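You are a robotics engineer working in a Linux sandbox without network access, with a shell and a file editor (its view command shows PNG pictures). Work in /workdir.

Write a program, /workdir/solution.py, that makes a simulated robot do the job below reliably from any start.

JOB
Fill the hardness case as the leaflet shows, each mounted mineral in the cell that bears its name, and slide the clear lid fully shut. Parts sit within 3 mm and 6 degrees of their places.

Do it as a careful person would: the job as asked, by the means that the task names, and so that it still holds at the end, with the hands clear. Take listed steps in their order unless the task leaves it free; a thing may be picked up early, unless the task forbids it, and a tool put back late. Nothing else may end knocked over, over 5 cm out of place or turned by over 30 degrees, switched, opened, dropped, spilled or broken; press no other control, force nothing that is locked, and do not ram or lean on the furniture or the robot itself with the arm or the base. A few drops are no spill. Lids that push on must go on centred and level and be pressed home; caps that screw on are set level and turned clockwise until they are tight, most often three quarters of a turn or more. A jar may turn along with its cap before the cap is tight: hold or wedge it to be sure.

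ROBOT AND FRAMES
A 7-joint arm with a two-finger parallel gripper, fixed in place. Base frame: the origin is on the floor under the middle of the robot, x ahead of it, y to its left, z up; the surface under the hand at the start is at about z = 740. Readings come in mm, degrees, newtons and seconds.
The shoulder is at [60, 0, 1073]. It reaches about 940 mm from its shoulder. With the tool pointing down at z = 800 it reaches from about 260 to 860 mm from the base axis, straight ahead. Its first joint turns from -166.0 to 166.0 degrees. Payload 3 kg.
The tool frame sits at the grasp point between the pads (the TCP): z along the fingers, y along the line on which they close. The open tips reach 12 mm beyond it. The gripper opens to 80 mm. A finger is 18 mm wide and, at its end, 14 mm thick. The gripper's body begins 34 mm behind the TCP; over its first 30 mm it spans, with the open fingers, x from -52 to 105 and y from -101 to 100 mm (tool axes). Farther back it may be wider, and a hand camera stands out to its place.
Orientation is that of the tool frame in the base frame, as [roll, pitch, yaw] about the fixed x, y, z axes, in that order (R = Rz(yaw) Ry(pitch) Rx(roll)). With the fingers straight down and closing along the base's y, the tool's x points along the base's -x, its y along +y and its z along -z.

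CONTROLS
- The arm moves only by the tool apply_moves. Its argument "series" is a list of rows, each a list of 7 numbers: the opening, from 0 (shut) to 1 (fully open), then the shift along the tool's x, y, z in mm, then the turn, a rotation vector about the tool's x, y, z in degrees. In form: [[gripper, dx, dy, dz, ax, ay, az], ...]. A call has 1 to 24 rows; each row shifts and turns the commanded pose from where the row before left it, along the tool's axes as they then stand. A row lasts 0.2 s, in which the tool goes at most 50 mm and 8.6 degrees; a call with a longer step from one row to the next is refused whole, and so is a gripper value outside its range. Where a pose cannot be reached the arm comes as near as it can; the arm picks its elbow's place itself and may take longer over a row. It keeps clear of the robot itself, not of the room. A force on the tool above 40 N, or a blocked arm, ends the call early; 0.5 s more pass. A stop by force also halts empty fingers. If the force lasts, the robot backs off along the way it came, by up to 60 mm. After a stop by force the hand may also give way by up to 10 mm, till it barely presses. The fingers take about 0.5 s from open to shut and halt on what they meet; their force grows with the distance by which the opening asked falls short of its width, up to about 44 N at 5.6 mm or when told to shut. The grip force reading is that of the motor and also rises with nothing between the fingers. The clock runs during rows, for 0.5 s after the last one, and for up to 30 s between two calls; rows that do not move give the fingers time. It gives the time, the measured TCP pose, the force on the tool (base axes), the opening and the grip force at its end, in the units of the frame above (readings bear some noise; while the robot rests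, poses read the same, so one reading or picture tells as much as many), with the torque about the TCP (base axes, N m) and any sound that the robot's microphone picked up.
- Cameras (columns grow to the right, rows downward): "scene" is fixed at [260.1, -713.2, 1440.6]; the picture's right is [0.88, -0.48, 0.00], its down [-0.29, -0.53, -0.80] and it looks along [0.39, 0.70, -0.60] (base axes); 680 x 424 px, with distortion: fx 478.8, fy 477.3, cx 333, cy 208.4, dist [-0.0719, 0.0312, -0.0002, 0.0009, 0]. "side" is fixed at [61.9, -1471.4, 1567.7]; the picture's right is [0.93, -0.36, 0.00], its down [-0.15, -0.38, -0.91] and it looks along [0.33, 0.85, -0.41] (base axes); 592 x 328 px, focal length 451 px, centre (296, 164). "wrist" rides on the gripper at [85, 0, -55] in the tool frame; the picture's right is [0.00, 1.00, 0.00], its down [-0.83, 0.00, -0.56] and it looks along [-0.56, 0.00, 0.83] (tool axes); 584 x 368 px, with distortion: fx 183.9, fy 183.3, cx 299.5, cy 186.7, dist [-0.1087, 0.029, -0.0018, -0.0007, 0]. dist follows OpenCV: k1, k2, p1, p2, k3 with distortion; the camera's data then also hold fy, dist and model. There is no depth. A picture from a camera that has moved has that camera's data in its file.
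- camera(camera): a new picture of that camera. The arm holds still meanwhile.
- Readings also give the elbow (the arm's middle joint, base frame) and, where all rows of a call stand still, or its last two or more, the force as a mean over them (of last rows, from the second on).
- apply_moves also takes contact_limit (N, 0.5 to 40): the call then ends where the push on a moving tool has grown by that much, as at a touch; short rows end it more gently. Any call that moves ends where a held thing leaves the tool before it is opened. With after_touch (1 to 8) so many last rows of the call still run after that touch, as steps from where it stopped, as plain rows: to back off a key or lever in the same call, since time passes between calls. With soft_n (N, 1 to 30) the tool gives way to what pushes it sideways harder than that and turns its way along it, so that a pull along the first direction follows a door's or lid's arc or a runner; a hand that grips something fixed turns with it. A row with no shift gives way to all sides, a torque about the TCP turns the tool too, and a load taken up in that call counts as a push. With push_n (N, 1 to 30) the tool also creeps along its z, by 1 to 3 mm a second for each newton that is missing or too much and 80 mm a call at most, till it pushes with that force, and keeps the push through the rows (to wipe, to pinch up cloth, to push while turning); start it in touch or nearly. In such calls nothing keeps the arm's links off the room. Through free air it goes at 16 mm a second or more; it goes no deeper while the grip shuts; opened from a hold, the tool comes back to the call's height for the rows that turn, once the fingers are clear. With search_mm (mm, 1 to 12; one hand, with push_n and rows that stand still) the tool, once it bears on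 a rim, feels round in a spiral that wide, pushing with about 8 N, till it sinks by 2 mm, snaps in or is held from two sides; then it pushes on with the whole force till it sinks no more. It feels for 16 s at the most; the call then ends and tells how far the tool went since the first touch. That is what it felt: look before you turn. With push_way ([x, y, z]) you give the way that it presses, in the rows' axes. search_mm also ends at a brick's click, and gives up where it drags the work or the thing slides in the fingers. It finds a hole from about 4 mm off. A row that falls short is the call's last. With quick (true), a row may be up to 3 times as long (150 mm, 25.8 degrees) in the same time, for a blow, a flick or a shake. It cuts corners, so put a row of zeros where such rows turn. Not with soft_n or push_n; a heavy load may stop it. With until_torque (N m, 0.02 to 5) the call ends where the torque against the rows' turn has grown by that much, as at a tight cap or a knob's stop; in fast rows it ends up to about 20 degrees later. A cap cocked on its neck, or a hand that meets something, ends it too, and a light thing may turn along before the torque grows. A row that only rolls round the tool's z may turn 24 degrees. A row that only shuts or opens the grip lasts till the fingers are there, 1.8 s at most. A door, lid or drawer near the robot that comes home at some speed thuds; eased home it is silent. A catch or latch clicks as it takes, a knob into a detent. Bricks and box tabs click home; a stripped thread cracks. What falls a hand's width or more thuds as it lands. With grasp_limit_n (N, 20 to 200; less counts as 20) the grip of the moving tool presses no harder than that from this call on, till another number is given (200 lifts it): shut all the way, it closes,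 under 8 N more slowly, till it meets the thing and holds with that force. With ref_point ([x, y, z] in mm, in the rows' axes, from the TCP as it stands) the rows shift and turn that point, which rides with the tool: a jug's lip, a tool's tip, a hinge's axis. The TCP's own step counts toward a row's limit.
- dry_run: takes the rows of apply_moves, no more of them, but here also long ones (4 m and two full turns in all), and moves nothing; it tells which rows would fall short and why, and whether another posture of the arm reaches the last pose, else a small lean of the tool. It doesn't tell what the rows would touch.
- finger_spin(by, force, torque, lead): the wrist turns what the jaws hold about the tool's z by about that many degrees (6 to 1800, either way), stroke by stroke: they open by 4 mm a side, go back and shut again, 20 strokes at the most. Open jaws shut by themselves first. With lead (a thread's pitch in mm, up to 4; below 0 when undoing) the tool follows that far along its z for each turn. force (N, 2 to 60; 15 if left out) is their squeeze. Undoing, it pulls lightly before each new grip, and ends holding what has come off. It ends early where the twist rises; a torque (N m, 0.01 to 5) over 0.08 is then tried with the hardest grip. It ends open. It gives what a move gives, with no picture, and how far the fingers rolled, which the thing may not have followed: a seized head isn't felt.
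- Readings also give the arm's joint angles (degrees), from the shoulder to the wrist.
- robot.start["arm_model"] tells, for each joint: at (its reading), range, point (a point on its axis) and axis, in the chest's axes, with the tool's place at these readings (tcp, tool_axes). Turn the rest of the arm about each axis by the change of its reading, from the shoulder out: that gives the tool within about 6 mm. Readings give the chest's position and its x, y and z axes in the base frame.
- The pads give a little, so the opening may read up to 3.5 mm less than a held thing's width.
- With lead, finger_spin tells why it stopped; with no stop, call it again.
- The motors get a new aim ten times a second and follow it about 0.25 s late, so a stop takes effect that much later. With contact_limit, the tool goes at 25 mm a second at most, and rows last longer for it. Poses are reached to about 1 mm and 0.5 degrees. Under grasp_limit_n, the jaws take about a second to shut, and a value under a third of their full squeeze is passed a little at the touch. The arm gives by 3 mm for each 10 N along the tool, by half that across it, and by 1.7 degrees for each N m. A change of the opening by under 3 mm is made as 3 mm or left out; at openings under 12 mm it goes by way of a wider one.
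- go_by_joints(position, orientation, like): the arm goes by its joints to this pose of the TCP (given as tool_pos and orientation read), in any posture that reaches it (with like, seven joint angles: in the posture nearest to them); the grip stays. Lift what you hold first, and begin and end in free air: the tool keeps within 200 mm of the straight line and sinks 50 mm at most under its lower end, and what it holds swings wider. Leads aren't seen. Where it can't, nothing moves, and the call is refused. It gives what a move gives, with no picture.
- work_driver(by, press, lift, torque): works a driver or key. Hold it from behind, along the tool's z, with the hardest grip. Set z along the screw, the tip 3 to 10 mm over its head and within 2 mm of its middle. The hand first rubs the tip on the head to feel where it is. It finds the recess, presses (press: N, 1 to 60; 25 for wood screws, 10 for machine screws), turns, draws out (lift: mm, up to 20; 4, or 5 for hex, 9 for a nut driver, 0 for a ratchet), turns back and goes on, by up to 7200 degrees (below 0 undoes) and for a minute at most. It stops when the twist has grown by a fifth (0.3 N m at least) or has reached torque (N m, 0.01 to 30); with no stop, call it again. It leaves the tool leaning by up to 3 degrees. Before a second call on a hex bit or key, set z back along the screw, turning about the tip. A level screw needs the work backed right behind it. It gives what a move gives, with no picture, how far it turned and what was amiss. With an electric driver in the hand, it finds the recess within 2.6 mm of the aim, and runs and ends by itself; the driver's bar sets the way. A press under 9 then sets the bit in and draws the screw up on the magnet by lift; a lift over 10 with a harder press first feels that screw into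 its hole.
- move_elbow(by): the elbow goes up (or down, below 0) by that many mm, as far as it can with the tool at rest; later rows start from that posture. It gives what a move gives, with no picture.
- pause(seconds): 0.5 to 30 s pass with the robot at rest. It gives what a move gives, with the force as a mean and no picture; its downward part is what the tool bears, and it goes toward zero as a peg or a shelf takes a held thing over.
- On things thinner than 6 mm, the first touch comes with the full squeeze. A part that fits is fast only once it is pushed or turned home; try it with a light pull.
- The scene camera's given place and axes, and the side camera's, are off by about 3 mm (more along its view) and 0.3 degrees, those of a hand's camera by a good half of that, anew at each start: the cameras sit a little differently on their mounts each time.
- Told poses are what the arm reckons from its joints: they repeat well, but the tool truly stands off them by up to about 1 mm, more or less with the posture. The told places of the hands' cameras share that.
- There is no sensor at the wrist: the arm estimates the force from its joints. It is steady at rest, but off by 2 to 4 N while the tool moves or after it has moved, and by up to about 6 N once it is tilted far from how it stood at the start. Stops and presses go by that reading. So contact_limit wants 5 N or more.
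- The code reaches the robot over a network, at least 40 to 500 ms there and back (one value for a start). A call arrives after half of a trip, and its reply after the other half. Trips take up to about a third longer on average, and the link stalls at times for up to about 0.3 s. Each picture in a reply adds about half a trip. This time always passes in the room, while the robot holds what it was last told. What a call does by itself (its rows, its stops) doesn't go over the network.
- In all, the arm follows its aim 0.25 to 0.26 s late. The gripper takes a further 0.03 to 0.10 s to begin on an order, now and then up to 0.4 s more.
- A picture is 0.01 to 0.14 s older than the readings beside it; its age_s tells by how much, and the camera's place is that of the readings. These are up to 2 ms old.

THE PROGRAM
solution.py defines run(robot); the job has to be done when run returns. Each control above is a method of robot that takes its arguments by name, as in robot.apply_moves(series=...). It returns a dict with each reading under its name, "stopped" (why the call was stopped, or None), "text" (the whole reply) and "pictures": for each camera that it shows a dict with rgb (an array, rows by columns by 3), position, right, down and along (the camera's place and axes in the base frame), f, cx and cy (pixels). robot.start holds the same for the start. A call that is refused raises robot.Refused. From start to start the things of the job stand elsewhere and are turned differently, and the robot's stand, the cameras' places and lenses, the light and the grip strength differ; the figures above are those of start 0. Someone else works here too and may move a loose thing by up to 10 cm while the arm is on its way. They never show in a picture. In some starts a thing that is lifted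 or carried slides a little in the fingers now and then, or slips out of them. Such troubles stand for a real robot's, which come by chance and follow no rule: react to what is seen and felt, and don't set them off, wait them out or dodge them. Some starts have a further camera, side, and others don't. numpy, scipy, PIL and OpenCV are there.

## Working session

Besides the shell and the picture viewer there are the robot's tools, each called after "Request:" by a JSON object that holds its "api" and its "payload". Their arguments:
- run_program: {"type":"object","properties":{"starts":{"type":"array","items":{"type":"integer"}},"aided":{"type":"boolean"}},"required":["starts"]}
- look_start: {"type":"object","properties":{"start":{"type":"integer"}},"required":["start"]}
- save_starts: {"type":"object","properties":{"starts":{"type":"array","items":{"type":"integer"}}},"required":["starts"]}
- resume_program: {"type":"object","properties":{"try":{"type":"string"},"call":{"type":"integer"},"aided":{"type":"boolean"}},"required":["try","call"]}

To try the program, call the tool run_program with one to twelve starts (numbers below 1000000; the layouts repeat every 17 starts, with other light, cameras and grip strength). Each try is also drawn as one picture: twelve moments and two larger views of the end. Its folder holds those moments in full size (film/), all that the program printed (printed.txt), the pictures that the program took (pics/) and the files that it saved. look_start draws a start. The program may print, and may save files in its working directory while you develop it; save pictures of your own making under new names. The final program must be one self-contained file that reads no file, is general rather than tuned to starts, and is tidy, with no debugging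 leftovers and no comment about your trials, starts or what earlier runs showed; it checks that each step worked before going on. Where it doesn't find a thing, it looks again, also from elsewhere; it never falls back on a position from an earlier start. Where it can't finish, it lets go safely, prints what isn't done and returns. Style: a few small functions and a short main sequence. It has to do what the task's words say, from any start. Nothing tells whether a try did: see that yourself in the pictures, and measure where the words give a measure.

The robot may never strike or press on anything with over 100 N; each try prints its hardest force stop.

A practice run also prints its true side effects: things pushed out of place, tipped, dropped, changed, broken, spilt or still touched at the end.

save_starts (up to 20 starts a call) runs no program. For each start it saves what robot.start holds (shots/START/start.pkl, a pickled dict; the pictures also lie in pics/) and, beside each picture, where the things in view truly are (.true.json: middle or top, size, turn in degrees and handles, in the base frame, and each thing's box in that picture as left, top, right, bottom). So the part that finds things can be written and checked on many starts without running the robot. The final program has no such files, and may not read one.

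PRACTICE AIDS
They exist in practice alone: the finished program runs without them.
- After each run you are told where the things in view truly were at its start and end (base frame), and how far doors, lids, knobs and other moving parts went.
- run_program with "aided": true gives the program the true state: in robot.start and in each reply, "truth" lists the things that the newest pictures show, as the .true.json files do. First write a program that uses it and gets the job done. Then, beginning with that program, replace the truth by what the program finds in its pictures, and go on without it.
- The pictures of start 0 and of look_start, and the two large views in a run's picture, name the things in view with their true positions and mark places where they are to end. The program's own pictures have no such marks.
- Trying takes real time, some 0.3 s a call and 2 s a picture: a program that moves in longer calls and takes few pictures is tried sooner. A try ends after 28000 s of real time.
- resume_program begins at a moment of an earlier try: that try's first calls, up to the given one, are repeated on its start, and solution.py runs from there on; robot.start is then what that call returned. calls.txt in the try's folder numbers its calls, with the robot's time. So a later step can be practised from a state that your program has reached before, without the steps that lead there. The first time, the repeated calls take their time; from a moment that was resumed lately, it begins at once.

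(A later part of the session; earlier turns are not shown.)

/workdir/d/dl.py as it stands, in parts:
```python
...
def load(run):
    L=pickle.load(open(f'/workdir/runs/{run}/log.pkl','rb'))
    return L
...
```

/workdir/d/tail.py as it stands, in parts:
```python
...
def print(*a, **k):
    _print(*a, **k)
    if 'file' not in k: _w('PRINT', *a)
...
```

View /workdir/runs/035_start208/film.png

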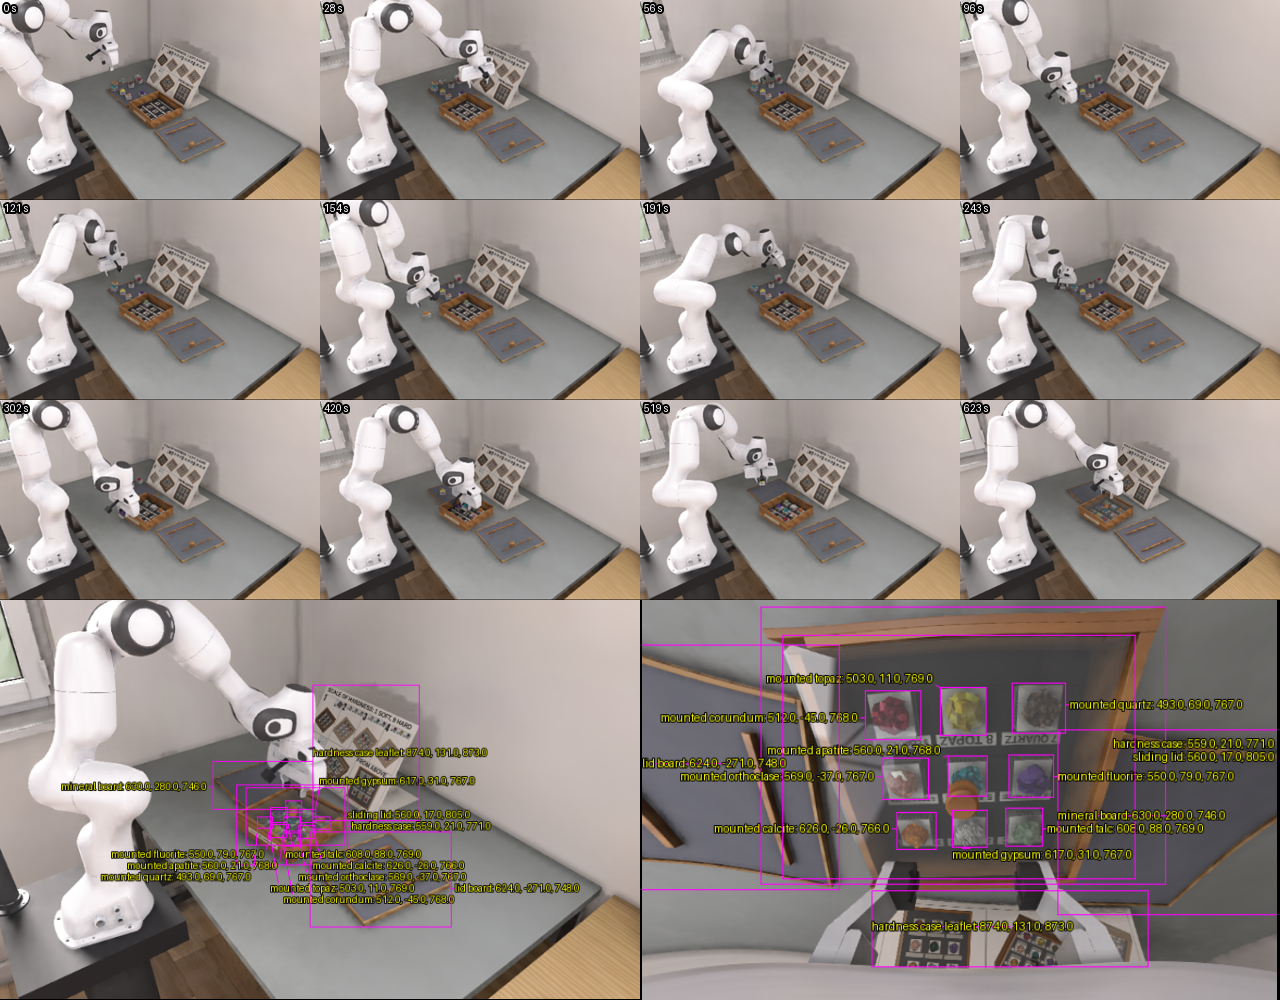

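```bash
cd /workdir/runs/035_start208; awk '{print substr($0,1,220)}' calls.txt | sed -n 1,90p; ls film pics | head -80
```

```text
1 1.9 s apply_moves
2 2.0 s camera
3 4.3 s apply_moves
4 4.4 s camera
5 6.6 s apply_moves
6 6.6 s camera
7 9.3 s apply_moves
8 9.3 s camera
9 11.7 s apply_moves
10 11.8 s camera
11 14.3 s apply_moves
12 14.4 s camera
13 15.8 s apply_moves
14 15.8 s camera
15 18.6 s apply_moves
16 18.7 s camera
17 23.4 s apply_moves
18 23.5 s camera
19 28.3 s apply_moves
20 28.3 s camera
21 30.4 s apply_moves
22 30.4 s camera
23 33.1 s apply_moves
24 33.2 s camera
25 36.2 s apply_moves
26 36.3 s camera
27 38.9 s apply_moves
28 38.9 s camera
29 41.9 s apply_moves
30 42.0 s camera
31 44.5 s apply_moves
32 44.6 s camera
33 50.3 s apply_moves
34 50.4 s camera
35 51.4 s apply_moves
36 54.3 s apply_moves
37 56.3 s apply_moves
38 57.2 s apply_moves
39 59.2 s apply_moves
40 61.9 s apply_moves
41 63.5 s apply_moves
42 65.5 s apply_moves
43 65.5 s camera
44 67.5 s apply_moves
45 67.5 s camera
46 69.8 s apply_moves
47 69.8 s camera
48 72.8 s apply_moves
49 72.8 s camera
50 75.7 s apply_moves
51 75.7 s camera
52 78.5 s apply_moves
53 78.5 s camera
54 82.4 s apply_moves
55 82.5 s camera
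56 83.5 s apply_moves
57 86.4 s apply_moves
58 88.4 s apply_moves
59 89.3 s apply_moves
60 91.3 s apply_moves
61 95.7 s apply_moves
62 97.9 s apply_moves
63 100.7 s apply_moves
64 101.7 s apply_moves
65 101.7 s camera
66 103.3 s apply_moves
67 103.4 s camera
68 104.9 s apply_moves
69 106.3 s apply_moves
70 107.7 s apply_moves
71 108.8 s apply_moves
72 110.2 s apply_moves
73 111.1 s apply_moves
74 112.7 s apply_moves
75 114.2 s apply_moves
76 115.2 s apply_moves
77 115.2 s camera
78 118.0 s apply_moves
79 118.1 s camera
80 120.7 s apply_moves
81 120.8 s camera
82 121.8 s apply_moves
83 124.7 s apply_moves
84 126.7 s apply_moves
85 127.7 s apply_moves
86 129.6 s apply_moves
87 133.2 s apply_moves
88 134.8 s apply_moves
89 136.5 s apply_moves
90 136.6 s camera
film:
00_0s.png
01_28s.png
02_56s.png
03_96s.png
04_121s.png
05_154s.png
06_191s.png
07_243s.png
08_302s.png
09_420s.png
10_519s.png
11_623s.png

pics:
000_scene.json
000_scene.png
000_side.json
000_side.png
000_wrist.json
000_wrist.png
002_wrist.json
002_wrist.png
004_wrist.json
004_wrist.png
007_wrist.json
007_wrist.png
009_wrist.json
009_wrist.png
012_wrist.json
012_wrist.png
014_wrist.json
014_wrist.png
016_wrist.json
016_wrist.png
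019_wrist.json
019_wrist.png
021_wrist.json
021_wrist.png
024_wrist.json
024_wrist.png
026_wrist.json
026_wrist.png
028_wrist.json
028_wrist.png
031_wrist.json
031_wrist.png
033_wrist.json
033_wrist.png
036_wrist.json
036_wrist.png
038_wrist.json
038_wrist.png
041_wrist.json
041_wrist.png
052_wrist.json
052_wrist.png
055_wrist.json
055_wrist.png
057_wrist.json
057_wrist.png
060_wrist.json
060_wrist.png
062_wrist.json
062_wrist.png
065_wrist.json
065_wrist.png
067_wrist.json
067_wrist.png
080_wrist.json
080_wrist.png
082_wrist.json
082_wrist.png
094_wrist.json
094_wrist.png
096_wrist.json
096_wrist.png
099_wrist.json
099_wrist.png
110_wrist.json
```

```bash
cd /workdir/runs/035_start208; python3 -c "
import json,glob,cv2,numpy as np
ims=[]
for n in ['062','065','067','080','082','094','096','099','110']:
    j=json.load(open(f'pics/{n}_wrist.json'))
    im=cv2.imread(f'pics/{n}_wrist.png')
    cv2.putText(im,n+' '+str(np.round(j['position']))+' t='+str(j.get('time','')),(5,20),0,0.6,(0,255,255),2)
    ims.append(im)
g=np.vstack([np.hstack(ims[i:i+3]) for i in (0,3,6)])
cv2.imwrite('/workdir/d/v208.png',g)
print(j.keys())
"
```

```text
dict_keys(['position', 'right', 'down', 'along', 'f', 'cx', 'cy', 'fy', 'dist', 'model', 'age_s'])
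```

View /workdir/d/v208.png

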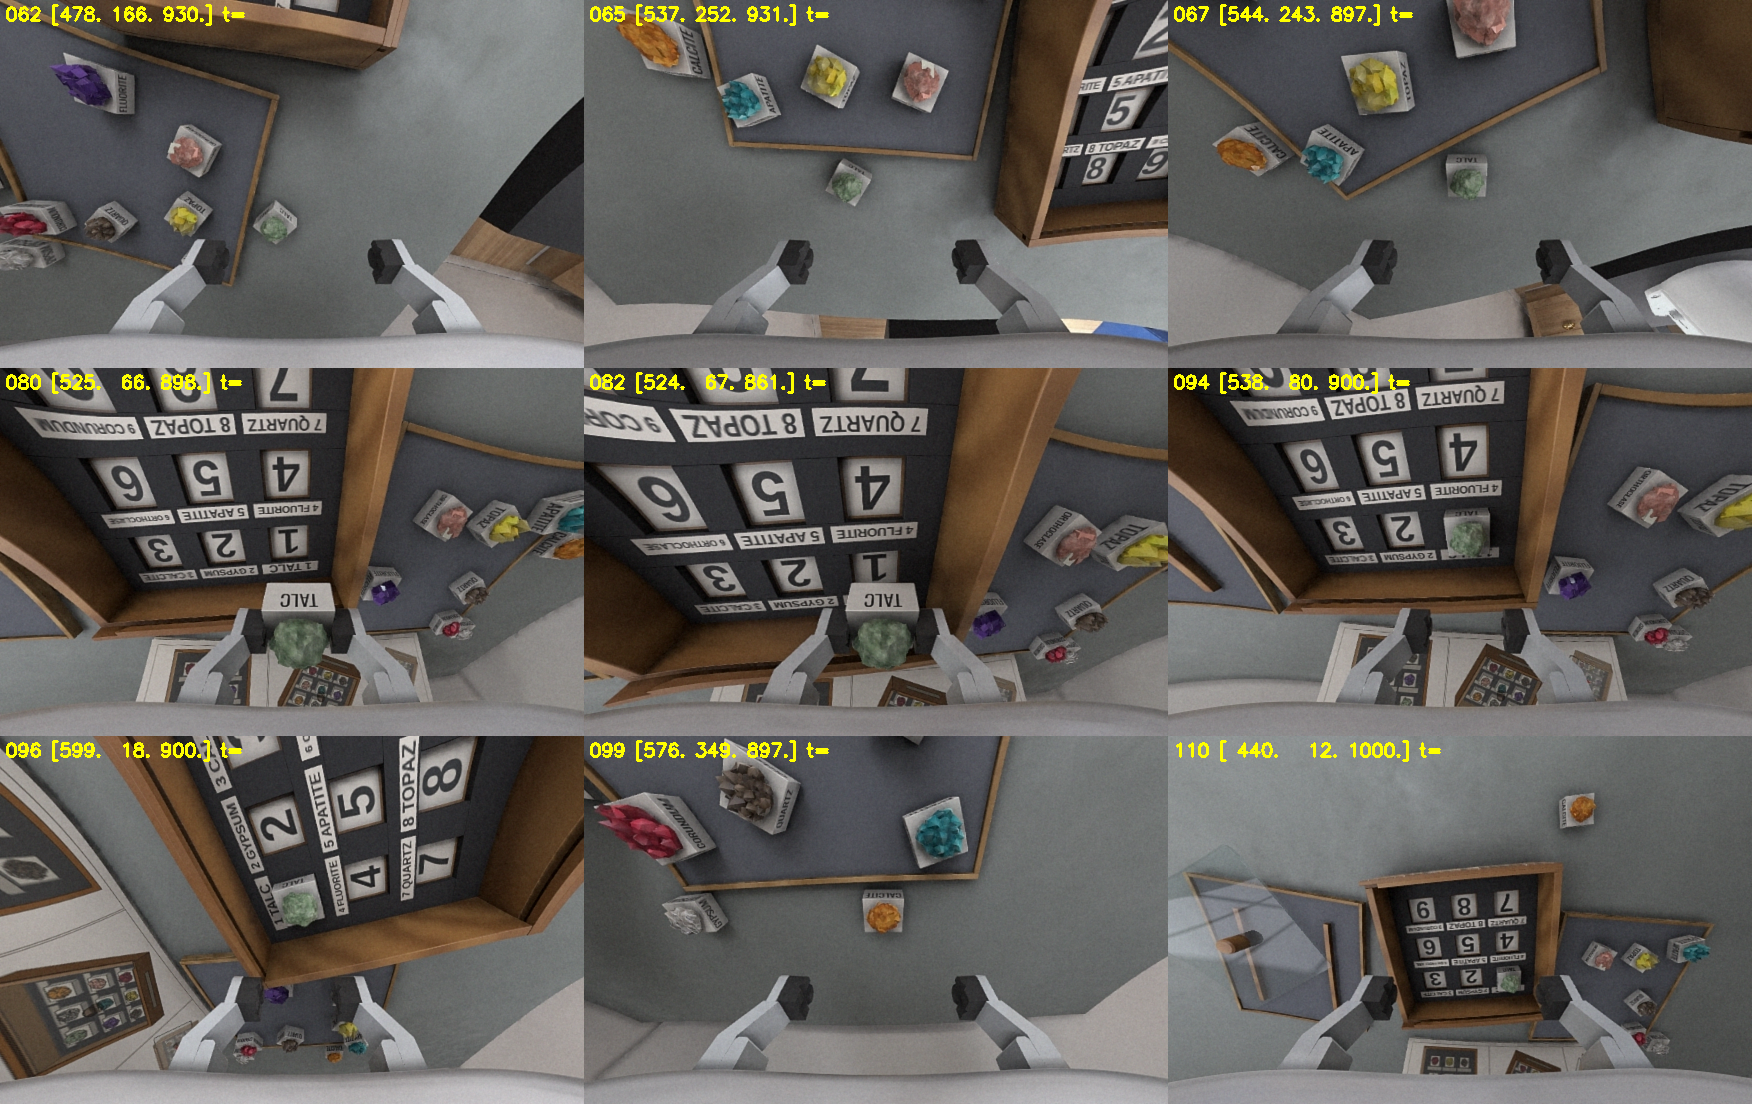

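```bash
cd /workdir/runs/035_start208; python3 -c "
import json,glob,cv2,numpy as np
fs=sorted(glob.glob('film/*.png'))
ims=[]
for f in fs[:5]+fs[-1:]:
    im=cv2.imread(f); h,w=im.shape[:2]
    c=im[int(h*.3):int(h*.85),int(w*.3):int(w*.75)]
    c=cv2.resize(c,None,fx=1.7,fy=1.7)
    for x in range(0,c.shape[1],60): cv2.line(c,(x,0),(x,c.shape[0]),(0,255,0),1)
    cv2.putText(c,f[5:],(5,20),0,0.6,(0,255,255),2)
    ims.append(c)
cv2.imwrite('/workdir/d/v208b.png',np.vstack([np.hstack(ims[:3]),np.hstack(ims[3:])]))
for f in sorted(glob.glob('pics/*_wrist.json'))[:12]:
    print(f,np.round(json.load(open(f))['position']))
"
```

```text
pics/000_wrist.json [ 341.  183. 1086.]
pics/002_wrist.json [ 530.   -4. 1119.]
pics/004_wrist.json [555.   8. 925.]
pics/007_wrist.json [ 540. -153. 1120.]
pics/009_wrist.json [501.  23. 925.]
pics/012_wrist.json [528.  88. 916.]
pics/014_wrist.json [485.  12. 915.]
pics/016_wrist.json [520.  18. 923.]
pics/019_wrist.json [540. -52. 915.]
pics/021_wrist.json [ 594.  137. 1010.]
pics/024_wrist.json [ 616.  -76. 1010.]
pics/026_wrist.json [ 554.  143. 1020.]
```

View /workdir/d/v208b.png

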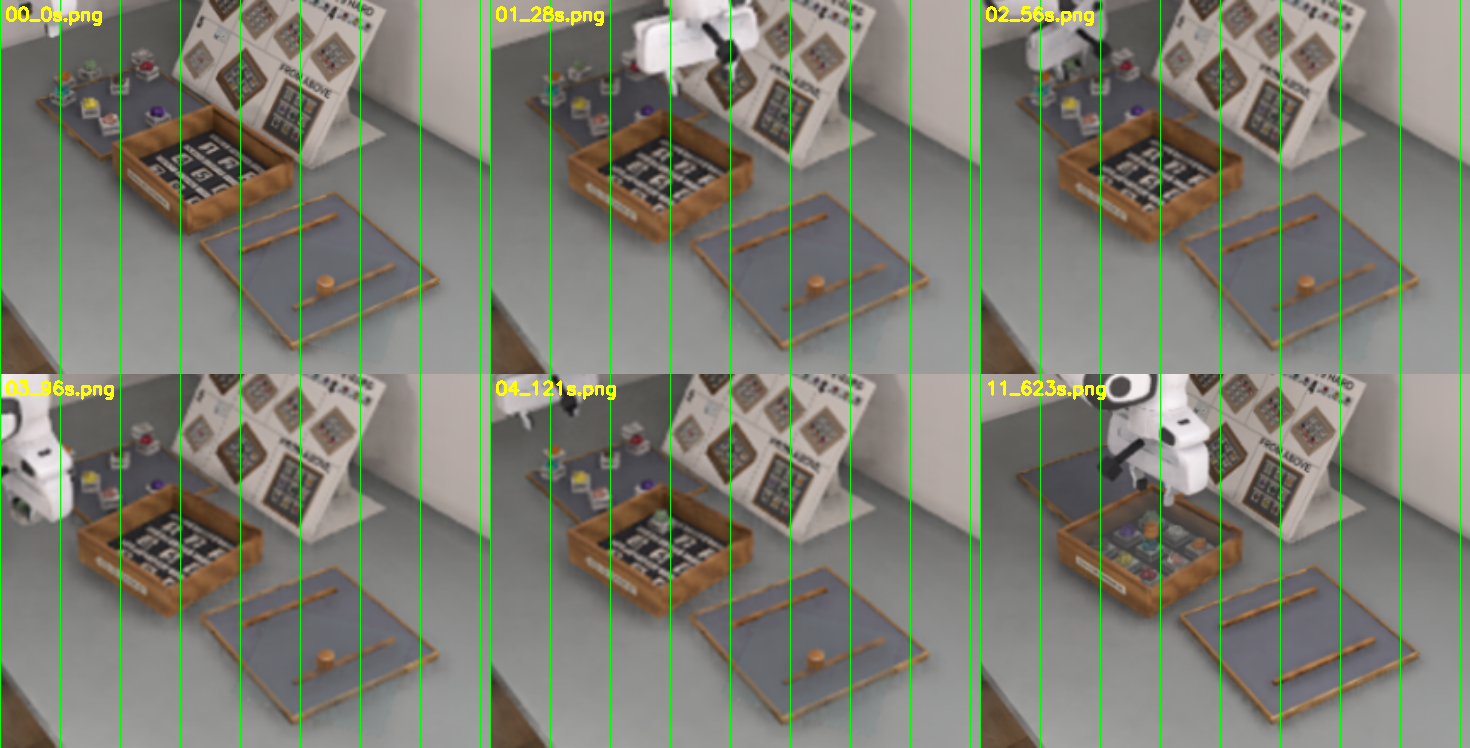

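Request:
{"api": "run_program", "payload": {"starts": [212,213,214,215,216,3017,8121,15002,44444,271828,314159,862001], "aided": false}}

```text
start 212: the program ran to its end; ended at 628 s after 350 calls; force stops 0; side effects: none; picture: runs/036_start212/film.png
truly, at the start (base frame, mm): hardness case middle [648.0, -80.0, 771.0], turned -92.0 degrees; mounted talc middle [701.0, 92.0, 768.0], turned -142.0 degrees; mounted gypsum middle [656.0, 334.0, 757.0], turned 11.0 degrees; mounted calcite middle [552.0, 180.0, 765.0], turned -88.0 degrees; mounted fluorite middle [684.0, 233.0, 766.0], turned -159.0 degrees; mounted apatite middle [766.0, 328.0, 758.0], turned 109.0 degrees; mounted orthoclase middle [530.0, 102.0, 766.0], turned 99.0 degrees; mounted quartz middle [711.0, 338.0, 757.0], turned -179.0 degrees; mounted topaz middle [508.0, 336.0, 759.0], turned -85.0 degrees; mounted corundum middle [558.0, 236.0, 766.0], turned 157.0 degrees; sliding lid middle [572.0, -406.0, 769.0], turned -156.0 degrees; mineral board middle [630.0, 180.0, 746.0], turned -90.0 degrees
truly, at the end (base frame, mm): hardness case middle [648.0, -80.0, 771.0], turned -92.0 degrees; mounted talc middle [709.0, -25.0, 769.0], turned 178.0 degrees; mounted gypsum middle [707.0, -83.0, 767.0], turned -2.0 degrees; mounted calcite middle [704.0, -139.0, 766.0], turned 178.0 degrees; mounted fluorite middle [651.0, -22.0, 767.0], turned 178.0 degrees; mounted apatite middle [648.0, -80.0, 768.0], turned 88.0 degrees; mounted orthoclase middle [647.0, -138.0, 767.0], turned -2.0 degrees; mounted quartz middle [593.0, -20.0, 767.0], turned 88.0 degrees; mounted topaz middle [591.0, -78.0, 769.0], turned 178.0 degrees; mounted corundum middle [589.0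, -135.0, 768.0], turned 88.0 degrees; sliding lid middle [649.0, -84.0, 805.0], turned -92.0 degrees; hardness case leaflet middle [923.0, -138.0, 873.0], turned -90.0 degrees; mineral board middle [630.0, 180.0, 746.0], turned -90.0 degrees; lid board middle [625.0, -372.0, 748.0], turned -90.0 degrees
Done: all nine minerals sit in their cells and the lid is shut.

start 213: the program ran to its end; ended at 662 s after 396 calls; force stops 0; side effects: none; picture: runs/036_start213/film.png
truly, at the start (base frame, mm): hardness case middle [661.0, 15.0, 771.0], turned -86.0 degrees; mounted talc middle [554.0, 437.0, 759.0], turned -63.0 degrees; mounted gypsum middle [695.0, 432.0, 757.0], turned -162.0 degrees; mounted calcite middle [602.0, 280.0, 765.0], turned -88.0 degrees; mounted fluorite middle [758.0, 204.0, 766.0], turned -81.0 degrees; mounted apatite middle [657.0, 375.0, 767.0], turned 99.0 degrees; mounted orthoclase middle [602.0, 204.0, 766.0], turned -84.0 degrees; mounted quartz middle [777.0, 336.0, 766.0], turned 153.0 degrees; mounted topaz middle [581.0, 365.0, 768.0], turned 53.0 degrees; mounted corundum middle [677.0, 311.0, 766.0], turned -7.0 degrees; sliding lid middle [643.0, -303.0, 769.0], turned 138.0 degrees; lid board middle [693.0, -250.0, 748.0], turned -92.0 degrees
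truly, at the end (base frame, mm): hardness case middle [661.0, 15.0, 771.0], turned -86.0 degrees; mounted talc middle [715.0, 77.0, 769.0], turned -177.0 degrees; mounted gypsum middle [719.0, 19.0, 767.0], turned 94.0 degrees; mounted calcite middle [723.0, -38.0, 766.0], turned -176.0 degrees; mounted fluorite middle [657.0, 72.0, 767.0], turned -176.0 degrees; mounted apatite middle [661.0, 15.0, 768.0], turned 4.0 degrees; mounted orthoclase middle [665.0, -42.0, 767.0], turned -176.0 degrees; mounted quartz middle [599.0, 68.0, 767.0], turned 94.0 degrees; mounted topaz middle [603.0, 11.0, 769.0], turned 4.0 degrees; mounted corundum middle [606.0, -46.0, 768.0], turned -86.0 degrees; sliding lid middle [661.0, 11.0, 805.0], turned 94.0 degrees; mineral board middle [680.0, 280.0, 746.0], turned -90.0 degrees; lid board middle [693.0, -250.0, 748.0], turned -92.0 degrees; hardness case leaflet middle [978.0, 43.0, 873.0], turned -88.0 degrees
Setback: stopped in row 7: the held thing left the tool; the commanded pose is now the measured one
Setback: stopped in row 4: the held thing left the tool; the commanded pose is now the measured one
Setback: the corundum slipped out
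Setback: the lid has slid in the fingers
Done: all nine minerals sit in their cells and the lid is shut.

start 214: the program ran to its end; ended at 556 s after 349 calls; force stops 0; side effects: none; picture: runs/036_start214/film.png
truly, at the start (base frame, mm): hardness case middle [673.0, -87.0, 771.0], turned -88.0 degrees; mounted talc middle [778.0, 202.0, 768.0], turned 116.0 degrees; mounted gypsum middle [744.0, 339.0, 757.0], turned -97.0 degrees; mounted calcite middle [575.0, 167.0, 765.0], turned -90.0 degrees; mounted fluorite middle [778.0, 96.0, 766.0], turned 11.0 degrees; mounted apatite middle [714.0, 270.0, 767.0], turned 71.0 degrees; mounted orthoclase middle [600.0, 102.0, 766.0], turned -85.0 degrees; mounted quartz middle [542.0, 338.0, 757.0], turned -73.0 degrees; mounted topaz middle [646.0, 259.0, 768.0], turned -108.0 degrees; mounted corundum middle [658.0, 173.0, 766.0], turned -21.0 degrees; sliding lid middle [670.0, -428.0, 769.0], turned 28.0 degrees
truly, at the end (base frame, mm): hardness case middle [673.0, -86.0, 771.0], turned -88.0 degrees; mounted talc middle [729.0, -27.0, 769.0], turned 92.0 degrees; mounted gypsum middle [731.0, -85.0, 767.0], turned -178.0 degrees; mounted calcite middle [733.0, -142.0, 766.0], turned -178.0 degrees; mounted fluorite middle [671.0, -29.0, 767.0], turned 2.0 degrees; mounted apatite middle [673.0, -87.0, 768.0], turned 2.0 degrees; mounted orthoclase middle [675.0, -144.0, 767.0], turned -178.0 degrees; mounted quartz middle [613.0, -31.0, 767.0], turned -178.0 degrees; mounted topaz middle [615.0, -89.0, 769.0], turned -178.0 degrees; mounted corundum middle [617.0, -146.0, 768.0], turned -88.0 degrees; sliding lid middle [674.0, -90.0, 805.0], turned 92.0 degrees;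 hardness case leaflet middle [960.0, -86.0, 873.0], turned -95.0 degrees; mineral board middle [679.0, 177.0, 746.0], turned -91.0 degrees; lid board middle [690.0, -390.0, 748.0], turned -93.0 degrees
Setback: stopped in row 6: the held thing left the tool; the commanded pose is now the measured one
Done: all nine minerals sit in their cells and the lid is shut.

start 215: the program ran to its end; ended at 473 s after 341 calls; force stops 0; side effects: none; picture: runs/036_start215/film.png
truly, at the start (base frame, mm): hardness case middle [646.0, -135.0, 771.0], turned -92.0 degrees; mounted talc middle [630.0, 54.0, 768.0], turned -86.0 degrees; mounted gypsum middle [566.0, 115.0, 766.0], turned 62.0 degrees; mounted calcite middle [755.0, 284.0, 756.0], turned 7.0 degrees; mounted fluorite middle [617.0, 210.0, 766.0], turned -94.0 degrees; mounted apatite middle [682.0, 209.0, 767.0], turned 72.0 degrees; mounted orthoclase middle [552.0, 54.0, 766.0], turned -84.0 degrees; mounted quartz middle [717.0, 66.0, 766.0], turned 95.0 degrees; mounted topaz middle [680.0, 278.0, 759.0], turned -170.0 degrees; mounted corundum middle [548.0, 199.0, 766.0], turned -51.0 degrees; sliding lid middle [595.0, -438.0, 769.0], turned 158.0 degrees; mineral board middle [630.0, 130.0, 746.0], turned -90.0 degrees
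truly, at the end (base frame, mm): hardness case middle [646.0, -135.0, 771.0], turned -91.0 degrees; mounted talc middle [706.0, -78.0, 769.0], turned 179.0 degrees; mounted gypsum middle [705.0, -136.0, 767.0], turned -1.0 degrees; mounted calcite middle [703.0, -193.0, 766.0], turned -92.0 degrees; mounted fluorite middle [648.0, -77.0, 767.0], turned 179.0 degrees; mounted apatite middle [647.0, -135.0, 768.0], turned -1.0 degrees; mounted orthoclase middle [645.0, -192.0, 767.0], turned 179.0 degrees; mounted quartz middle [590.0, -76.0, 767.0], turned -2.0 degrees; mounted topaz middle [588.0, -134.0, 769.0], turned 89.0 degrees; mounted corundum middle [587.0, -190.0, 768.0], turned -91.0 degrees; sliding lid middle [646.0, -139.0, 805.0], turned 88.0 degrees; hardness case leaflet middle [902.0, -133.0, 873.0], turned -88.0 degrees; lid board middle [623.0, -400.0, 748.0], turned -95.0 degrees; mineral board middle [630.0, 130.0, 746.0], turned -90.0 degrees
Done: all nine minerals sit in their cells and the lid is shut.

start 216: the program ran to its end; ended at 516 s after 370 calls; force stops 0; side effects: none; picture: runs/036_start216/film.png
truly, at the start (base frame, mm): hardness case middle [655.0, -39.0, 771.0], turned -95.0 degrees; mounted talc middle [692.0, 156.0, 768.0], turned -1.0 degrees; mounted gypsum middle [556.0, 144.0, 766.0], turned 101.0 degrees; mounted calcite middle [539.0, 377.0, 756.0], turned 178.0 degrees; mounted fluorite middle [530.0, 222.0, 766.0], turned 22.0 degrees; mounted apatite middle [671.0, 319.0, 767.0], turned -97.0 degrees; mounted orthoclase middle [615.0, 218.0, 766.0], turned 43.0 degrees; mounted quartz middle [731.0, 210.0, 766.0], turned -137.0 degrees; mounted topaz middle [538.0, 309.0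, 768.0], turned -134.0 degrees; mounted corundum middle [640.0, 387.0, 757.0], turned 71.0 degrees; sliding lid middle [579.0, -410.0, 769.0], turned -43.0 degrees; mineral board middle [630.0, 230.0, 746.0], turned -90.0 degrees
truly, at the end (base frame, mm): hardness case middle [655.0, -38.0, 771.0], turned -95.0 degrees; mounted talc middle [718.0, 14.0, 769.0], turned -95.0 degrees; mounted gypsum middle [713.0, -43.0, 767.0], turned -5.0 degrees; mounted calcite middle [709.0, -100.0, 766.0], turned 85.0 degrees; mounted fluorite middle [660.0, 19.0, 767.0], turned -95.0 degrees; mounted apatite middle [655.0, -39.0, 768.0], turned 85.0 degrees; mounted orthoclase middle [651.0, -96.0, 767.0], turned -5.0 degrees; mounted quartz middle [603.0, 24.0, 767.0], turned 175.0 degrees; mounted topaz middle [598.0, -34.0, 769.0], turned 175.0 degrees; mounted corundum middle [592.0, -91.0, 768.0], turned -5.0 degrees; sliding lid middle [654.0, -42.0, 805.0], turned -95.0 degrees; hardness case leaflet middle [904.0, -97.0, 873.0], turned -92.0 degrees; mineral board middle [630.0, 230.0, 746.0], turned -90.0 degrees; lid board middle [628.0, -324.0, 748.0], turned -83.0 degrees
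Setback: stopped in row 11: the held thing left the tool; the commanded pose is now the measured one
Done: all nine minerals sit in their cells and the lid is shut.

start 3017: the program ran to its end; ended at 728 s after 438 calls; force stops 0; side effects: none; picture: runs/036_start3017/film.png
truly, at the start (base frame, mm): hardness case middle [648.0, -80.0, 771.0], turned -92.0 degrees; mounted talc middle [701.0, 92.0, 768.0], turned -142.0 degrees; mounted gypsum middle [656.0, 335.0, 757.0], turned 11.0 degrees; mounted calcite middle [552.0, 180.0, 765.0], turned -88.0 degrees; mounted fluorite middle [684.0, 233.0, 766.0], turned -159.0 degrees; mounted apatite middle [766.0, 328.0, 758.0], turned 109.0 degrees; mounted orthoclase middle [530.0, 102.0, 766.0], turned 99.0 degrees; mounted quartz middle [711.0, 338.0, 757.0], turned -179.0 degrees; mounted topaz middle [508.0, 336.0, 759.0], turned -85.0 degrees; mounted corundum middle [558.0, 236.0, 766.0], turned 157.0 degrees; sliding lid middle [572.0, -406.0, 769.0], turned -156.0 degrees; mineral board middle [630.0, 180.0, 746.0], turned -90.0 degrees
truly, at the end (base frame, mm): hardness case middle [648.0, -80.0, 771.0], turned -92.0 degrees; mounted talc middle [708.0, -24.0, 769.0], turned 178.0 degrees; mounted gypsum middle [707.0, -82.0, 767.0], turned -2.0 degrees; mounted calcite middle [705.0, -139.0, 766.0], turned 178.0 degrees; mounted fluorite middle [651.0, -22.0, 767.0], turned 178.0 degrees; mounted apatite middle [649.0, -80.0, 768.0], turned -92.0 degrees; mounted orthoclase middle [647.0, -137.0, 767.0], turned -2.0 degrees; mounted quartz middle [592.0, -20.0, 767.0], turned 88.0 degrees; mounted topaz middle [591.0, -78.0, 769.0], turned 178.0 degrees; mounted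 corundum middle [588.0, -135.0, 768.0], turned 88.0 degrees; sliding lid middle [649.0, -84.0, 805.0], turned -92.0 degrees; hardness case leaflet middle [923.0, -137.0, 873.0], turned -90.0 degrees; mineral board middle [630.0, 180.0, 746.0], turned -90.0 degrees; lid board middle [625.0, -372.0, 748.0], turned -90.0 degrees
Setback: stopped in row 3: the held thing left the tool; the commanded pose is now the measured one
Setback: stopped in row 16: the held thing left the tool; the commanded pose is now the measured one
Done: all nine minerals sit in their cells and the lid is shut.

start 8121: the program ran to its end; ended at 668 s after 427 calls; force stops 0; side effects: none; picture: runs/036_start8121/film.png
truly, at the start (base frame, mm): hardness case middle [655.0, -38.0, 771.0], turned -95.0 degrees; mounted talc middle [692.0, 156.0, 768.0], turned -1.0 degrees; mounted gypsum middle [556.0, 144.0, 766.0], turned 101.0 degrees; mounted calcite middle [539.0, 377.0, 756.0], turned 178.0 degrees; mounted fluorite middle [530.0, 222.0, 766.0], turned 22.0 degrees; mounted apatite middle [671.0, 319.0, 767.0], turned -97.0 degrees; mounted orthoclase middle [615.0, 218.0, 766.0], turned 43.0 degrees; mounted quartz middle [731.0, 210.0, 766.0], turned -137.0 degrees; mounted topaz middle [538.0, 309.0, 768.0], turned -134.0 degrees; mounted corundum middle [639.0, 388.0, 757.0], turned 71.0 degrees; sliding lid middle [579.0, -409.0, 769.0], turned -43.0 degrees; lid board middle [628.0, -324.0, 748.0], turned -83.0 degrees
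truly, at the end (base frame, mm): hardness case middle [655.0, -38.0, 771.0], turned -95.0 degrees; mounted talc middle [718.0, 14.0, 769.0], turned -95.0 degrees; mounted gypsum middle [713.0, -43.0, 767.0], turned -5.0 degrees; mounted calcite middle [708.0, -101.0, 766.0], turned 85.0 degrees; mounted fluorite middle [661.0, 19.0, 767.0], turned -95.0 degrees; mounted apatite middle [655.0, -39.0, 768.0], turned 175.0 degrees; mounted orthoclase middle [651.0, -95.0, 767.0], turned -5.0 degrees; mounted quartz middle [603.0, 24.0, 767.0], turned 175.0 degrees; mounted topaz middle [598.0, -34.0, 769.0], turned 175.0 degrees; mounted corundum middle [593.0, -91.0, 768.0], turned -5.0 degrees; sliding lid middle [655.0, -42.0, 805.0], turned -95.0 degrees; hardness case leaflet middle [904.0, -96.0, 873.0], turned -92.0 degrees; mineral board middle [630.0, 230.0, 746.0], turned -90.0 degrees; lid board middle [628.0, -324.0, 748.0], turned -83.0 degrees
Setback: stopped in row 3: the held thing left the tool; the commanded pose is now the measured one
Setback: stopped in row 4: the held thing left the tool; the commanded pose is now the measured one
Done: all nine minerals sit in their cells and the lid is shut.

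start 15002: the program ran to its end; ended at 648 s after 353 calls; force stops 0; side effects: none; picture: runs/036_start15002/film.png
truly, at the start (base frame, mm): hardness case middle [648.0, -80.0, 771.0], turned -92.0 degrees; mounted talc middle [701.0, 92.0, 768.0], turned -142.0 degrees; mounted gypsum middle [656.0, 334.0, 757.0], turned 11.0 degrees; mounted calcite middle [552.0, 180.0, 765.0], turned -88.0 degrees; mounted fluorite middle [684.0, 233.0, 766.0], turned -159.0 degrees; mounted apatite middle [766.0, 328.0, 758.0], turned 109.0 degrees; mounted orthoclase middle [530.0, 102.0, 766.0], turned 99.0 degrees; mounted quartz middle [711.0, 338.0, 757.0], turned -179.0 degrees; mounted topaz middle [508.0, 336.0, 759.0], turned -85.0 degrees; mounted corundum middle [558.0, 236.0, 766.0], turned 157.0 degrees; sliding lid middle [572.0, -406.0, 769.0], turned -156.0 degrees; lid board middle [625.0, -372.0, 748.0], turned -90.0 degrees
truly, at the end (base frame, mm): hardness case middle [648.0, -80.0, 771.0], turned -92.0 degrees; mounted talc middle [709.0, -24.0, 769.0], turned 178.0 degrees; mounted gypsum middle [707.0, -82.0, 767.0], turned -92.0 degrees; mounted calcite middle [705.0, -139.0, 766.0], turned 178.0 degrees; mounted fluorite middle [651.0, -23.0, 767.0], turned 178.0 degrees; mounted apatite middle [649.0, -80.0, 768.0], turned 88.0 degrees; mounted orthoclase middle [647.0, -137.0, 767.0], turned -2.0 degrees; mounted quartz middle [593.0, -21.0, 767.0], turned 88.0 degrees; mounted topaz middle [591.0, -79.0, 769.0], turned 178.0 degrees; mounted corundum middle [589.0, -135.0, 768.0], turned 88.0 degrees; sliding lid middle [649.0, -84.0, 805.0], turned -92.0 degrees; hardness case leaflet middle [923.0, -138.0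, 873.0], turned -90.0 degrees; mineral board middle [630.0, 179.0, 746.0], turned -90.0 degrees; lid board middle [625.0, -372.0, 748.0], turned -90.0 degrees
Setback: stopped in row 6: the held thing left the tool; the commanded pose is now the measured one
Done: all nine minerals sit in their cells and the lid is shut.

start 44444: the program ran to its end; ended at 521 s after 408 calls; force stops 0; side effects: none; picture: runs/036_start44444/film.png
truly, at the start (base frame, mm): hardness case middle [710.0, 19.0, 771.0], turned -94.0 degrees; mounted talc middle [592.0, 228.0, 768.0], turned -160.0 degrees; mounted gypsum middle [733.0, 280.0, 766.0], turned -11.0 degrees; mounted calcite middle [638.0, 347.0, 765.0], turned 95.0 degrees; mounted fluorite middle [758.0, 204.0, 766.0], turned -81.0 degrees; mounted apatite middle [697.0, 338.0, 767.0], turned 74.0 degrees; mounted orthoclase middle [766.0, 343.0, 766.0], turned -117.0 degrees; mounted quartz middle [701.0, 436.0, 757.0], turned -92.0 degrees; mounted topaz middle [580.0, 374.0, 768.0], turned 42.0 degrees; mounted corundum middle [596.0, 433.0, 757.0], turned -98.0 degrees; sliding lid middle [565.0, -310.0, 769.0], turned 125.0 degrees; mineral board middle [680.0, 280.0, 746.0], turned -90.0 degrees
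truly, at the end (base frame, mm): hardness case middle [633.0, 11.0, 771.0], turned -93.0 degrees; mounted talc middle [695.0, 65.0, 769.0], turned 87.0 degrees; mounted gypsum middle [691.0, 8.0, 767.0], turned -93.0 degrees; mounted calcite middle [688.0, -49.0, 766.0], turned -3.0 degrees; mounted fluorite middle [636.0, 69.0, 767.0], turned 177.0 degrees; mounted apatite middle [634.0, 11.0, 768.0], turned -4.0 degrees; mounted orthoclase middle [630.0, -46.0, 767.0], turned 177.0 degrees; mounted quartz middle [579.0, 72.0, 767.0], turned 177.0 degrees; mounted topaz middle [575.0, 15.0, 769.0], turned -3.0 degrees; mounted corundum middle [573.0, -43.0, 768.0], turned 177.0 degrees; sliding lid middle [633.0, 7.0, 805.0], turned 87.0 degrees; mineral board middle [680.0, 280.0, 746.0], turned -90.0 degrees; hardness case leaflet middle [957.0, -81.0, 873.0], turned -88.0 degrees; lid board middle [651.0, -292.0, 748.0], turned -95.0 degrees
Done: all nine minerals sit in their cells and the lid is shut.

start 271828: the program ran to its end; ended at 677 s after 369 calls; force stops 0; side effects: none; picture: runs/036_start271828/film.png
truly, at the start (base frame, mm): hardness case middle [669.0, 14.0, 771.0], turned -87.0 degrees; mounted talc middle [763.0, 279.0, 768.0], turned 56.0 degrees; mounted gypsum middle [595.0, 264.0, 766.0], turned 16.0 degrees; mounted calcite middle [592.0, 322.0, 765.0], turned -175.0 degrees; mounted fluorite middle [762.0, 339.0, 766.0], turned 67.0 degrees; mounted apatite middle [537.0, 431.0, 758.0], turned -91.0 degrees; mounted orthoclase middle [620.0, 199.0, 766.0], turned -68.0 degrees; mounted quartz middle [808.0, 433.0, 757.0], turned 15.0 degrees; mounted topaz middle [696.0, 436.0, 759.0], turned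 -77.0 degrees; mounted corundum middle [722.0, 195.0, 766.0], turned -40.0 degrees; sliding lid middle [632.0, -354.0, 768.0], turned -124.0 degrees
truly, at the end (base frame, mm): hardness case middle [670.0, 14.0, 771.0], turned -87.0 degrees; mounted talc middle [725.0, 74.0, 769.0], turned 3.0 degrees; mounted gypsum middle [728.0, 16.0, 767.0], turned -87.0 degrees; mounted calcite middle [731.0, -40.0, 766.0], turned 93.0 degrees; mounted fluorite middle [667.0, 71.0, 767.0], turned 3.0 degrees; mounted apatite middle [670.0, 14.0, 768.0], turned -177.0 degrees; mounted orthoclase middle [673.0, -43.0, 767.0], turned -177.0 degrees; mounted quartz middle [609.0, 69.0, 767.0], turned 93.0 degrees; mounted topaz middle [612.0, 11.0, 769.0], turned -177.0 degrees; mounted corundum middle [615.0, -46.0, 768.0], turned -87.0 degrees; sliding lid middle [670.0, 10.0, 805.0], turned -87.0 degrees; hardness case leaflet middle [955.0, 73.0, 873.0], turned -97.0 degrees; mineral board middle [680.0, 280.0, 746.0], turned -90.0 degrees; lid board middle [678.0, -268.0, 748.0], turned -87.0 degrees
Setback: the corundum is not where it was
Done: all nine minerals sit in their cells and the lid is shut.

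start 314159: the program ran to its end; ended at 750 s after 401 calls; force stops 0; side effects: none; picture: runs/036_start314159/film.png
truly, at the start (base frame, mm): hardness case middle [660.0, -29.0, 771.0], turned -92.0 degrees; mounted talc middle [605.0, 143.0, 768.0], turned -141.0 degrees; mounted gypsum middle [665.0, 381.0, 757.0], turned -5.0 degrees; mounted calcite middle [536.0, 305.0, 765.0], turned 74.0 degrees; mounted fluorite middle [555.0, 218.0, 766.0], turned -65.0 degrees; mounted apatite middle [722.0, 288.0, 767.0], turned 96.0 degrees; mounted orthoclase middle [537.0, 158.0, 766.0], turned 30.0 degrees; mounted quartz middle [719.0, 176.0, 766.0], turned -78.0 degrees; mounted topaz middle [571.0, 378.0, 759.0], turned 100.0 degrees; mounted corundum middle [612.0, 300.0, 766.0], turned -34.0 degrees; sliding lid middle [588.0, -387.0, 768.0], turned -6.0 degrees; lid board middle [630.0, -300.0, 748.0], turned -90.0 degrees
truly, at the end (base frame, mm): hardness case middle [659.0, -29.0, 771.0], turned -92.0 degrees; mounted talc middle [719.0, 28.0, 769.0], turned 179.0 degrees; mounted gypsum middle [717.0, -31.0, 767.0], turned -92.0 degrees; mounted calcite middle [716.0, -88.0, 766.0], turned -92.0 degrees; mounted fluorite middle [662.0, 28.0, 767.0], turned -92.0 degrees; mounted apatite middle [659.0, -29.0, 768.0], turned -2.0 degrees; mounted orthoclase middle [658.0, -86.0, 767.0], turned -92.0 degrees; mounted quartz middle [603.0, 30.0, 767.0], turned 178.0 degrees; mounted topaz middle [601.0, -27.0, 769.0], turned -2.0 degrees; mounted corundum middle [600.0, -85.0, 768.0], turned -92.0 degrees; sliding lid middle [658.0, -33.0, 805.0], turned 88.0 degrees; hardness case leaflet middle [914.0, -81.0, 873.0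], turned -85.0 degrees; mineral board middle [630.0, 230.0, 746.0], turned -90.0 degrees; lid board middle [630.0, -300.0, 748.0], turned -90.0 degrees
Setback: stopped in row 4: the held thing left the tool; the commanded pose is now the measured one
Setback: stopped in row 5: the held thing left the tool; the commanded pose is now the measured one
Setback: stopped in row 11: the held thing left the tool; the commanded pose is now the measured one
Setback: stopped in row 11: the held thing left the tool; the commanded pose is now the measured one
Done: all nine minerals sit in their cells and the lid is shut.

start 862001: the program ran to its end; ended at 455 s after 325 calls; force stops 0; side effects: none; picture: runs/036_start862001/film.png
truly, at the start (base frame, mm): hardness case middle [660.0, -29.0, 771.0], turned -92.0 degrees; mounted talc middle [605.0, 143.0, 768.0], turned -141.0 degrees; mounted gypsum middle [665.0, 381.0, 757.0], turned -5.0 degrees; mounted calcite middle [536.0, 305.0, 765.0], turned 74.0 degrees; mounted fluorite middle [555.0, 218.0, 766.0], turned -65.0 degrees; mounted apatite middle [722.0, 288.0, 767.0], turned 96.0 degrees; mounted orthoclase middle [537.0, 158.0, 766.0], turned 30.0 degrees; mounted quartz middle [719.0, 176.0, 766.0], turned -78.0 degrees; mounted topaz middle [571.0, 378.0, 759.0], turned 100.0 degrees; mounted corundum middle [612.0, 300.0, 766.0], turned -34.0 degrees; sliding lid middle [588.0, -387.0, 768.0], turned -6.0 degrees; mineral board middle [630.0, 230.0, 746.0], turned -90.0 degrees
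truly, at the end (base frame, mm): hardness case middle [660.0, -29.0, 771.0], turned -92.0 degrees; mounted talc middle [719.0, 28.0, 769.0], turned 178.0 degrees; mounted gypsum middle [718.0, -31.0, 767.0], turned -92.0 degrees; mounted calcite middle [716.0, -88.0, 766.0], turned -2.0 degrees; mounted fluorite middle [662.0, 29.0, 767.0], turned -92.0 degrees; mounted apatite middle [660.0, -29.0, 768.0], turned -2.0 degrees; mounted orthoclase middle [658.0, -86.0, 767.0], turned -92.0 degrees; mounted quartz middle [604.0, 30.0, 767.0], turned 178.0 degrees; mounted topaz middle [602.0, -27.0, 769.0], turned -2.0 degrees; mounted corundum middle [600.0, -85.0, 768.0], turned -92.0 degrees; sliding lid middle [659.0, -33.0, 805.0], turned 88.0 degrees; hardness case leaflet middle [914.0, -81.0, 873.0], turned -85.0 degrees; mineral board middle [630.0, 230.0, 746.0], turned -90.0 degrees; lid board middle [630.0, -300.0, 748.0], turned -90.0 degrees
Done: all nine minerals sit in their cells and the lid is shut.
```

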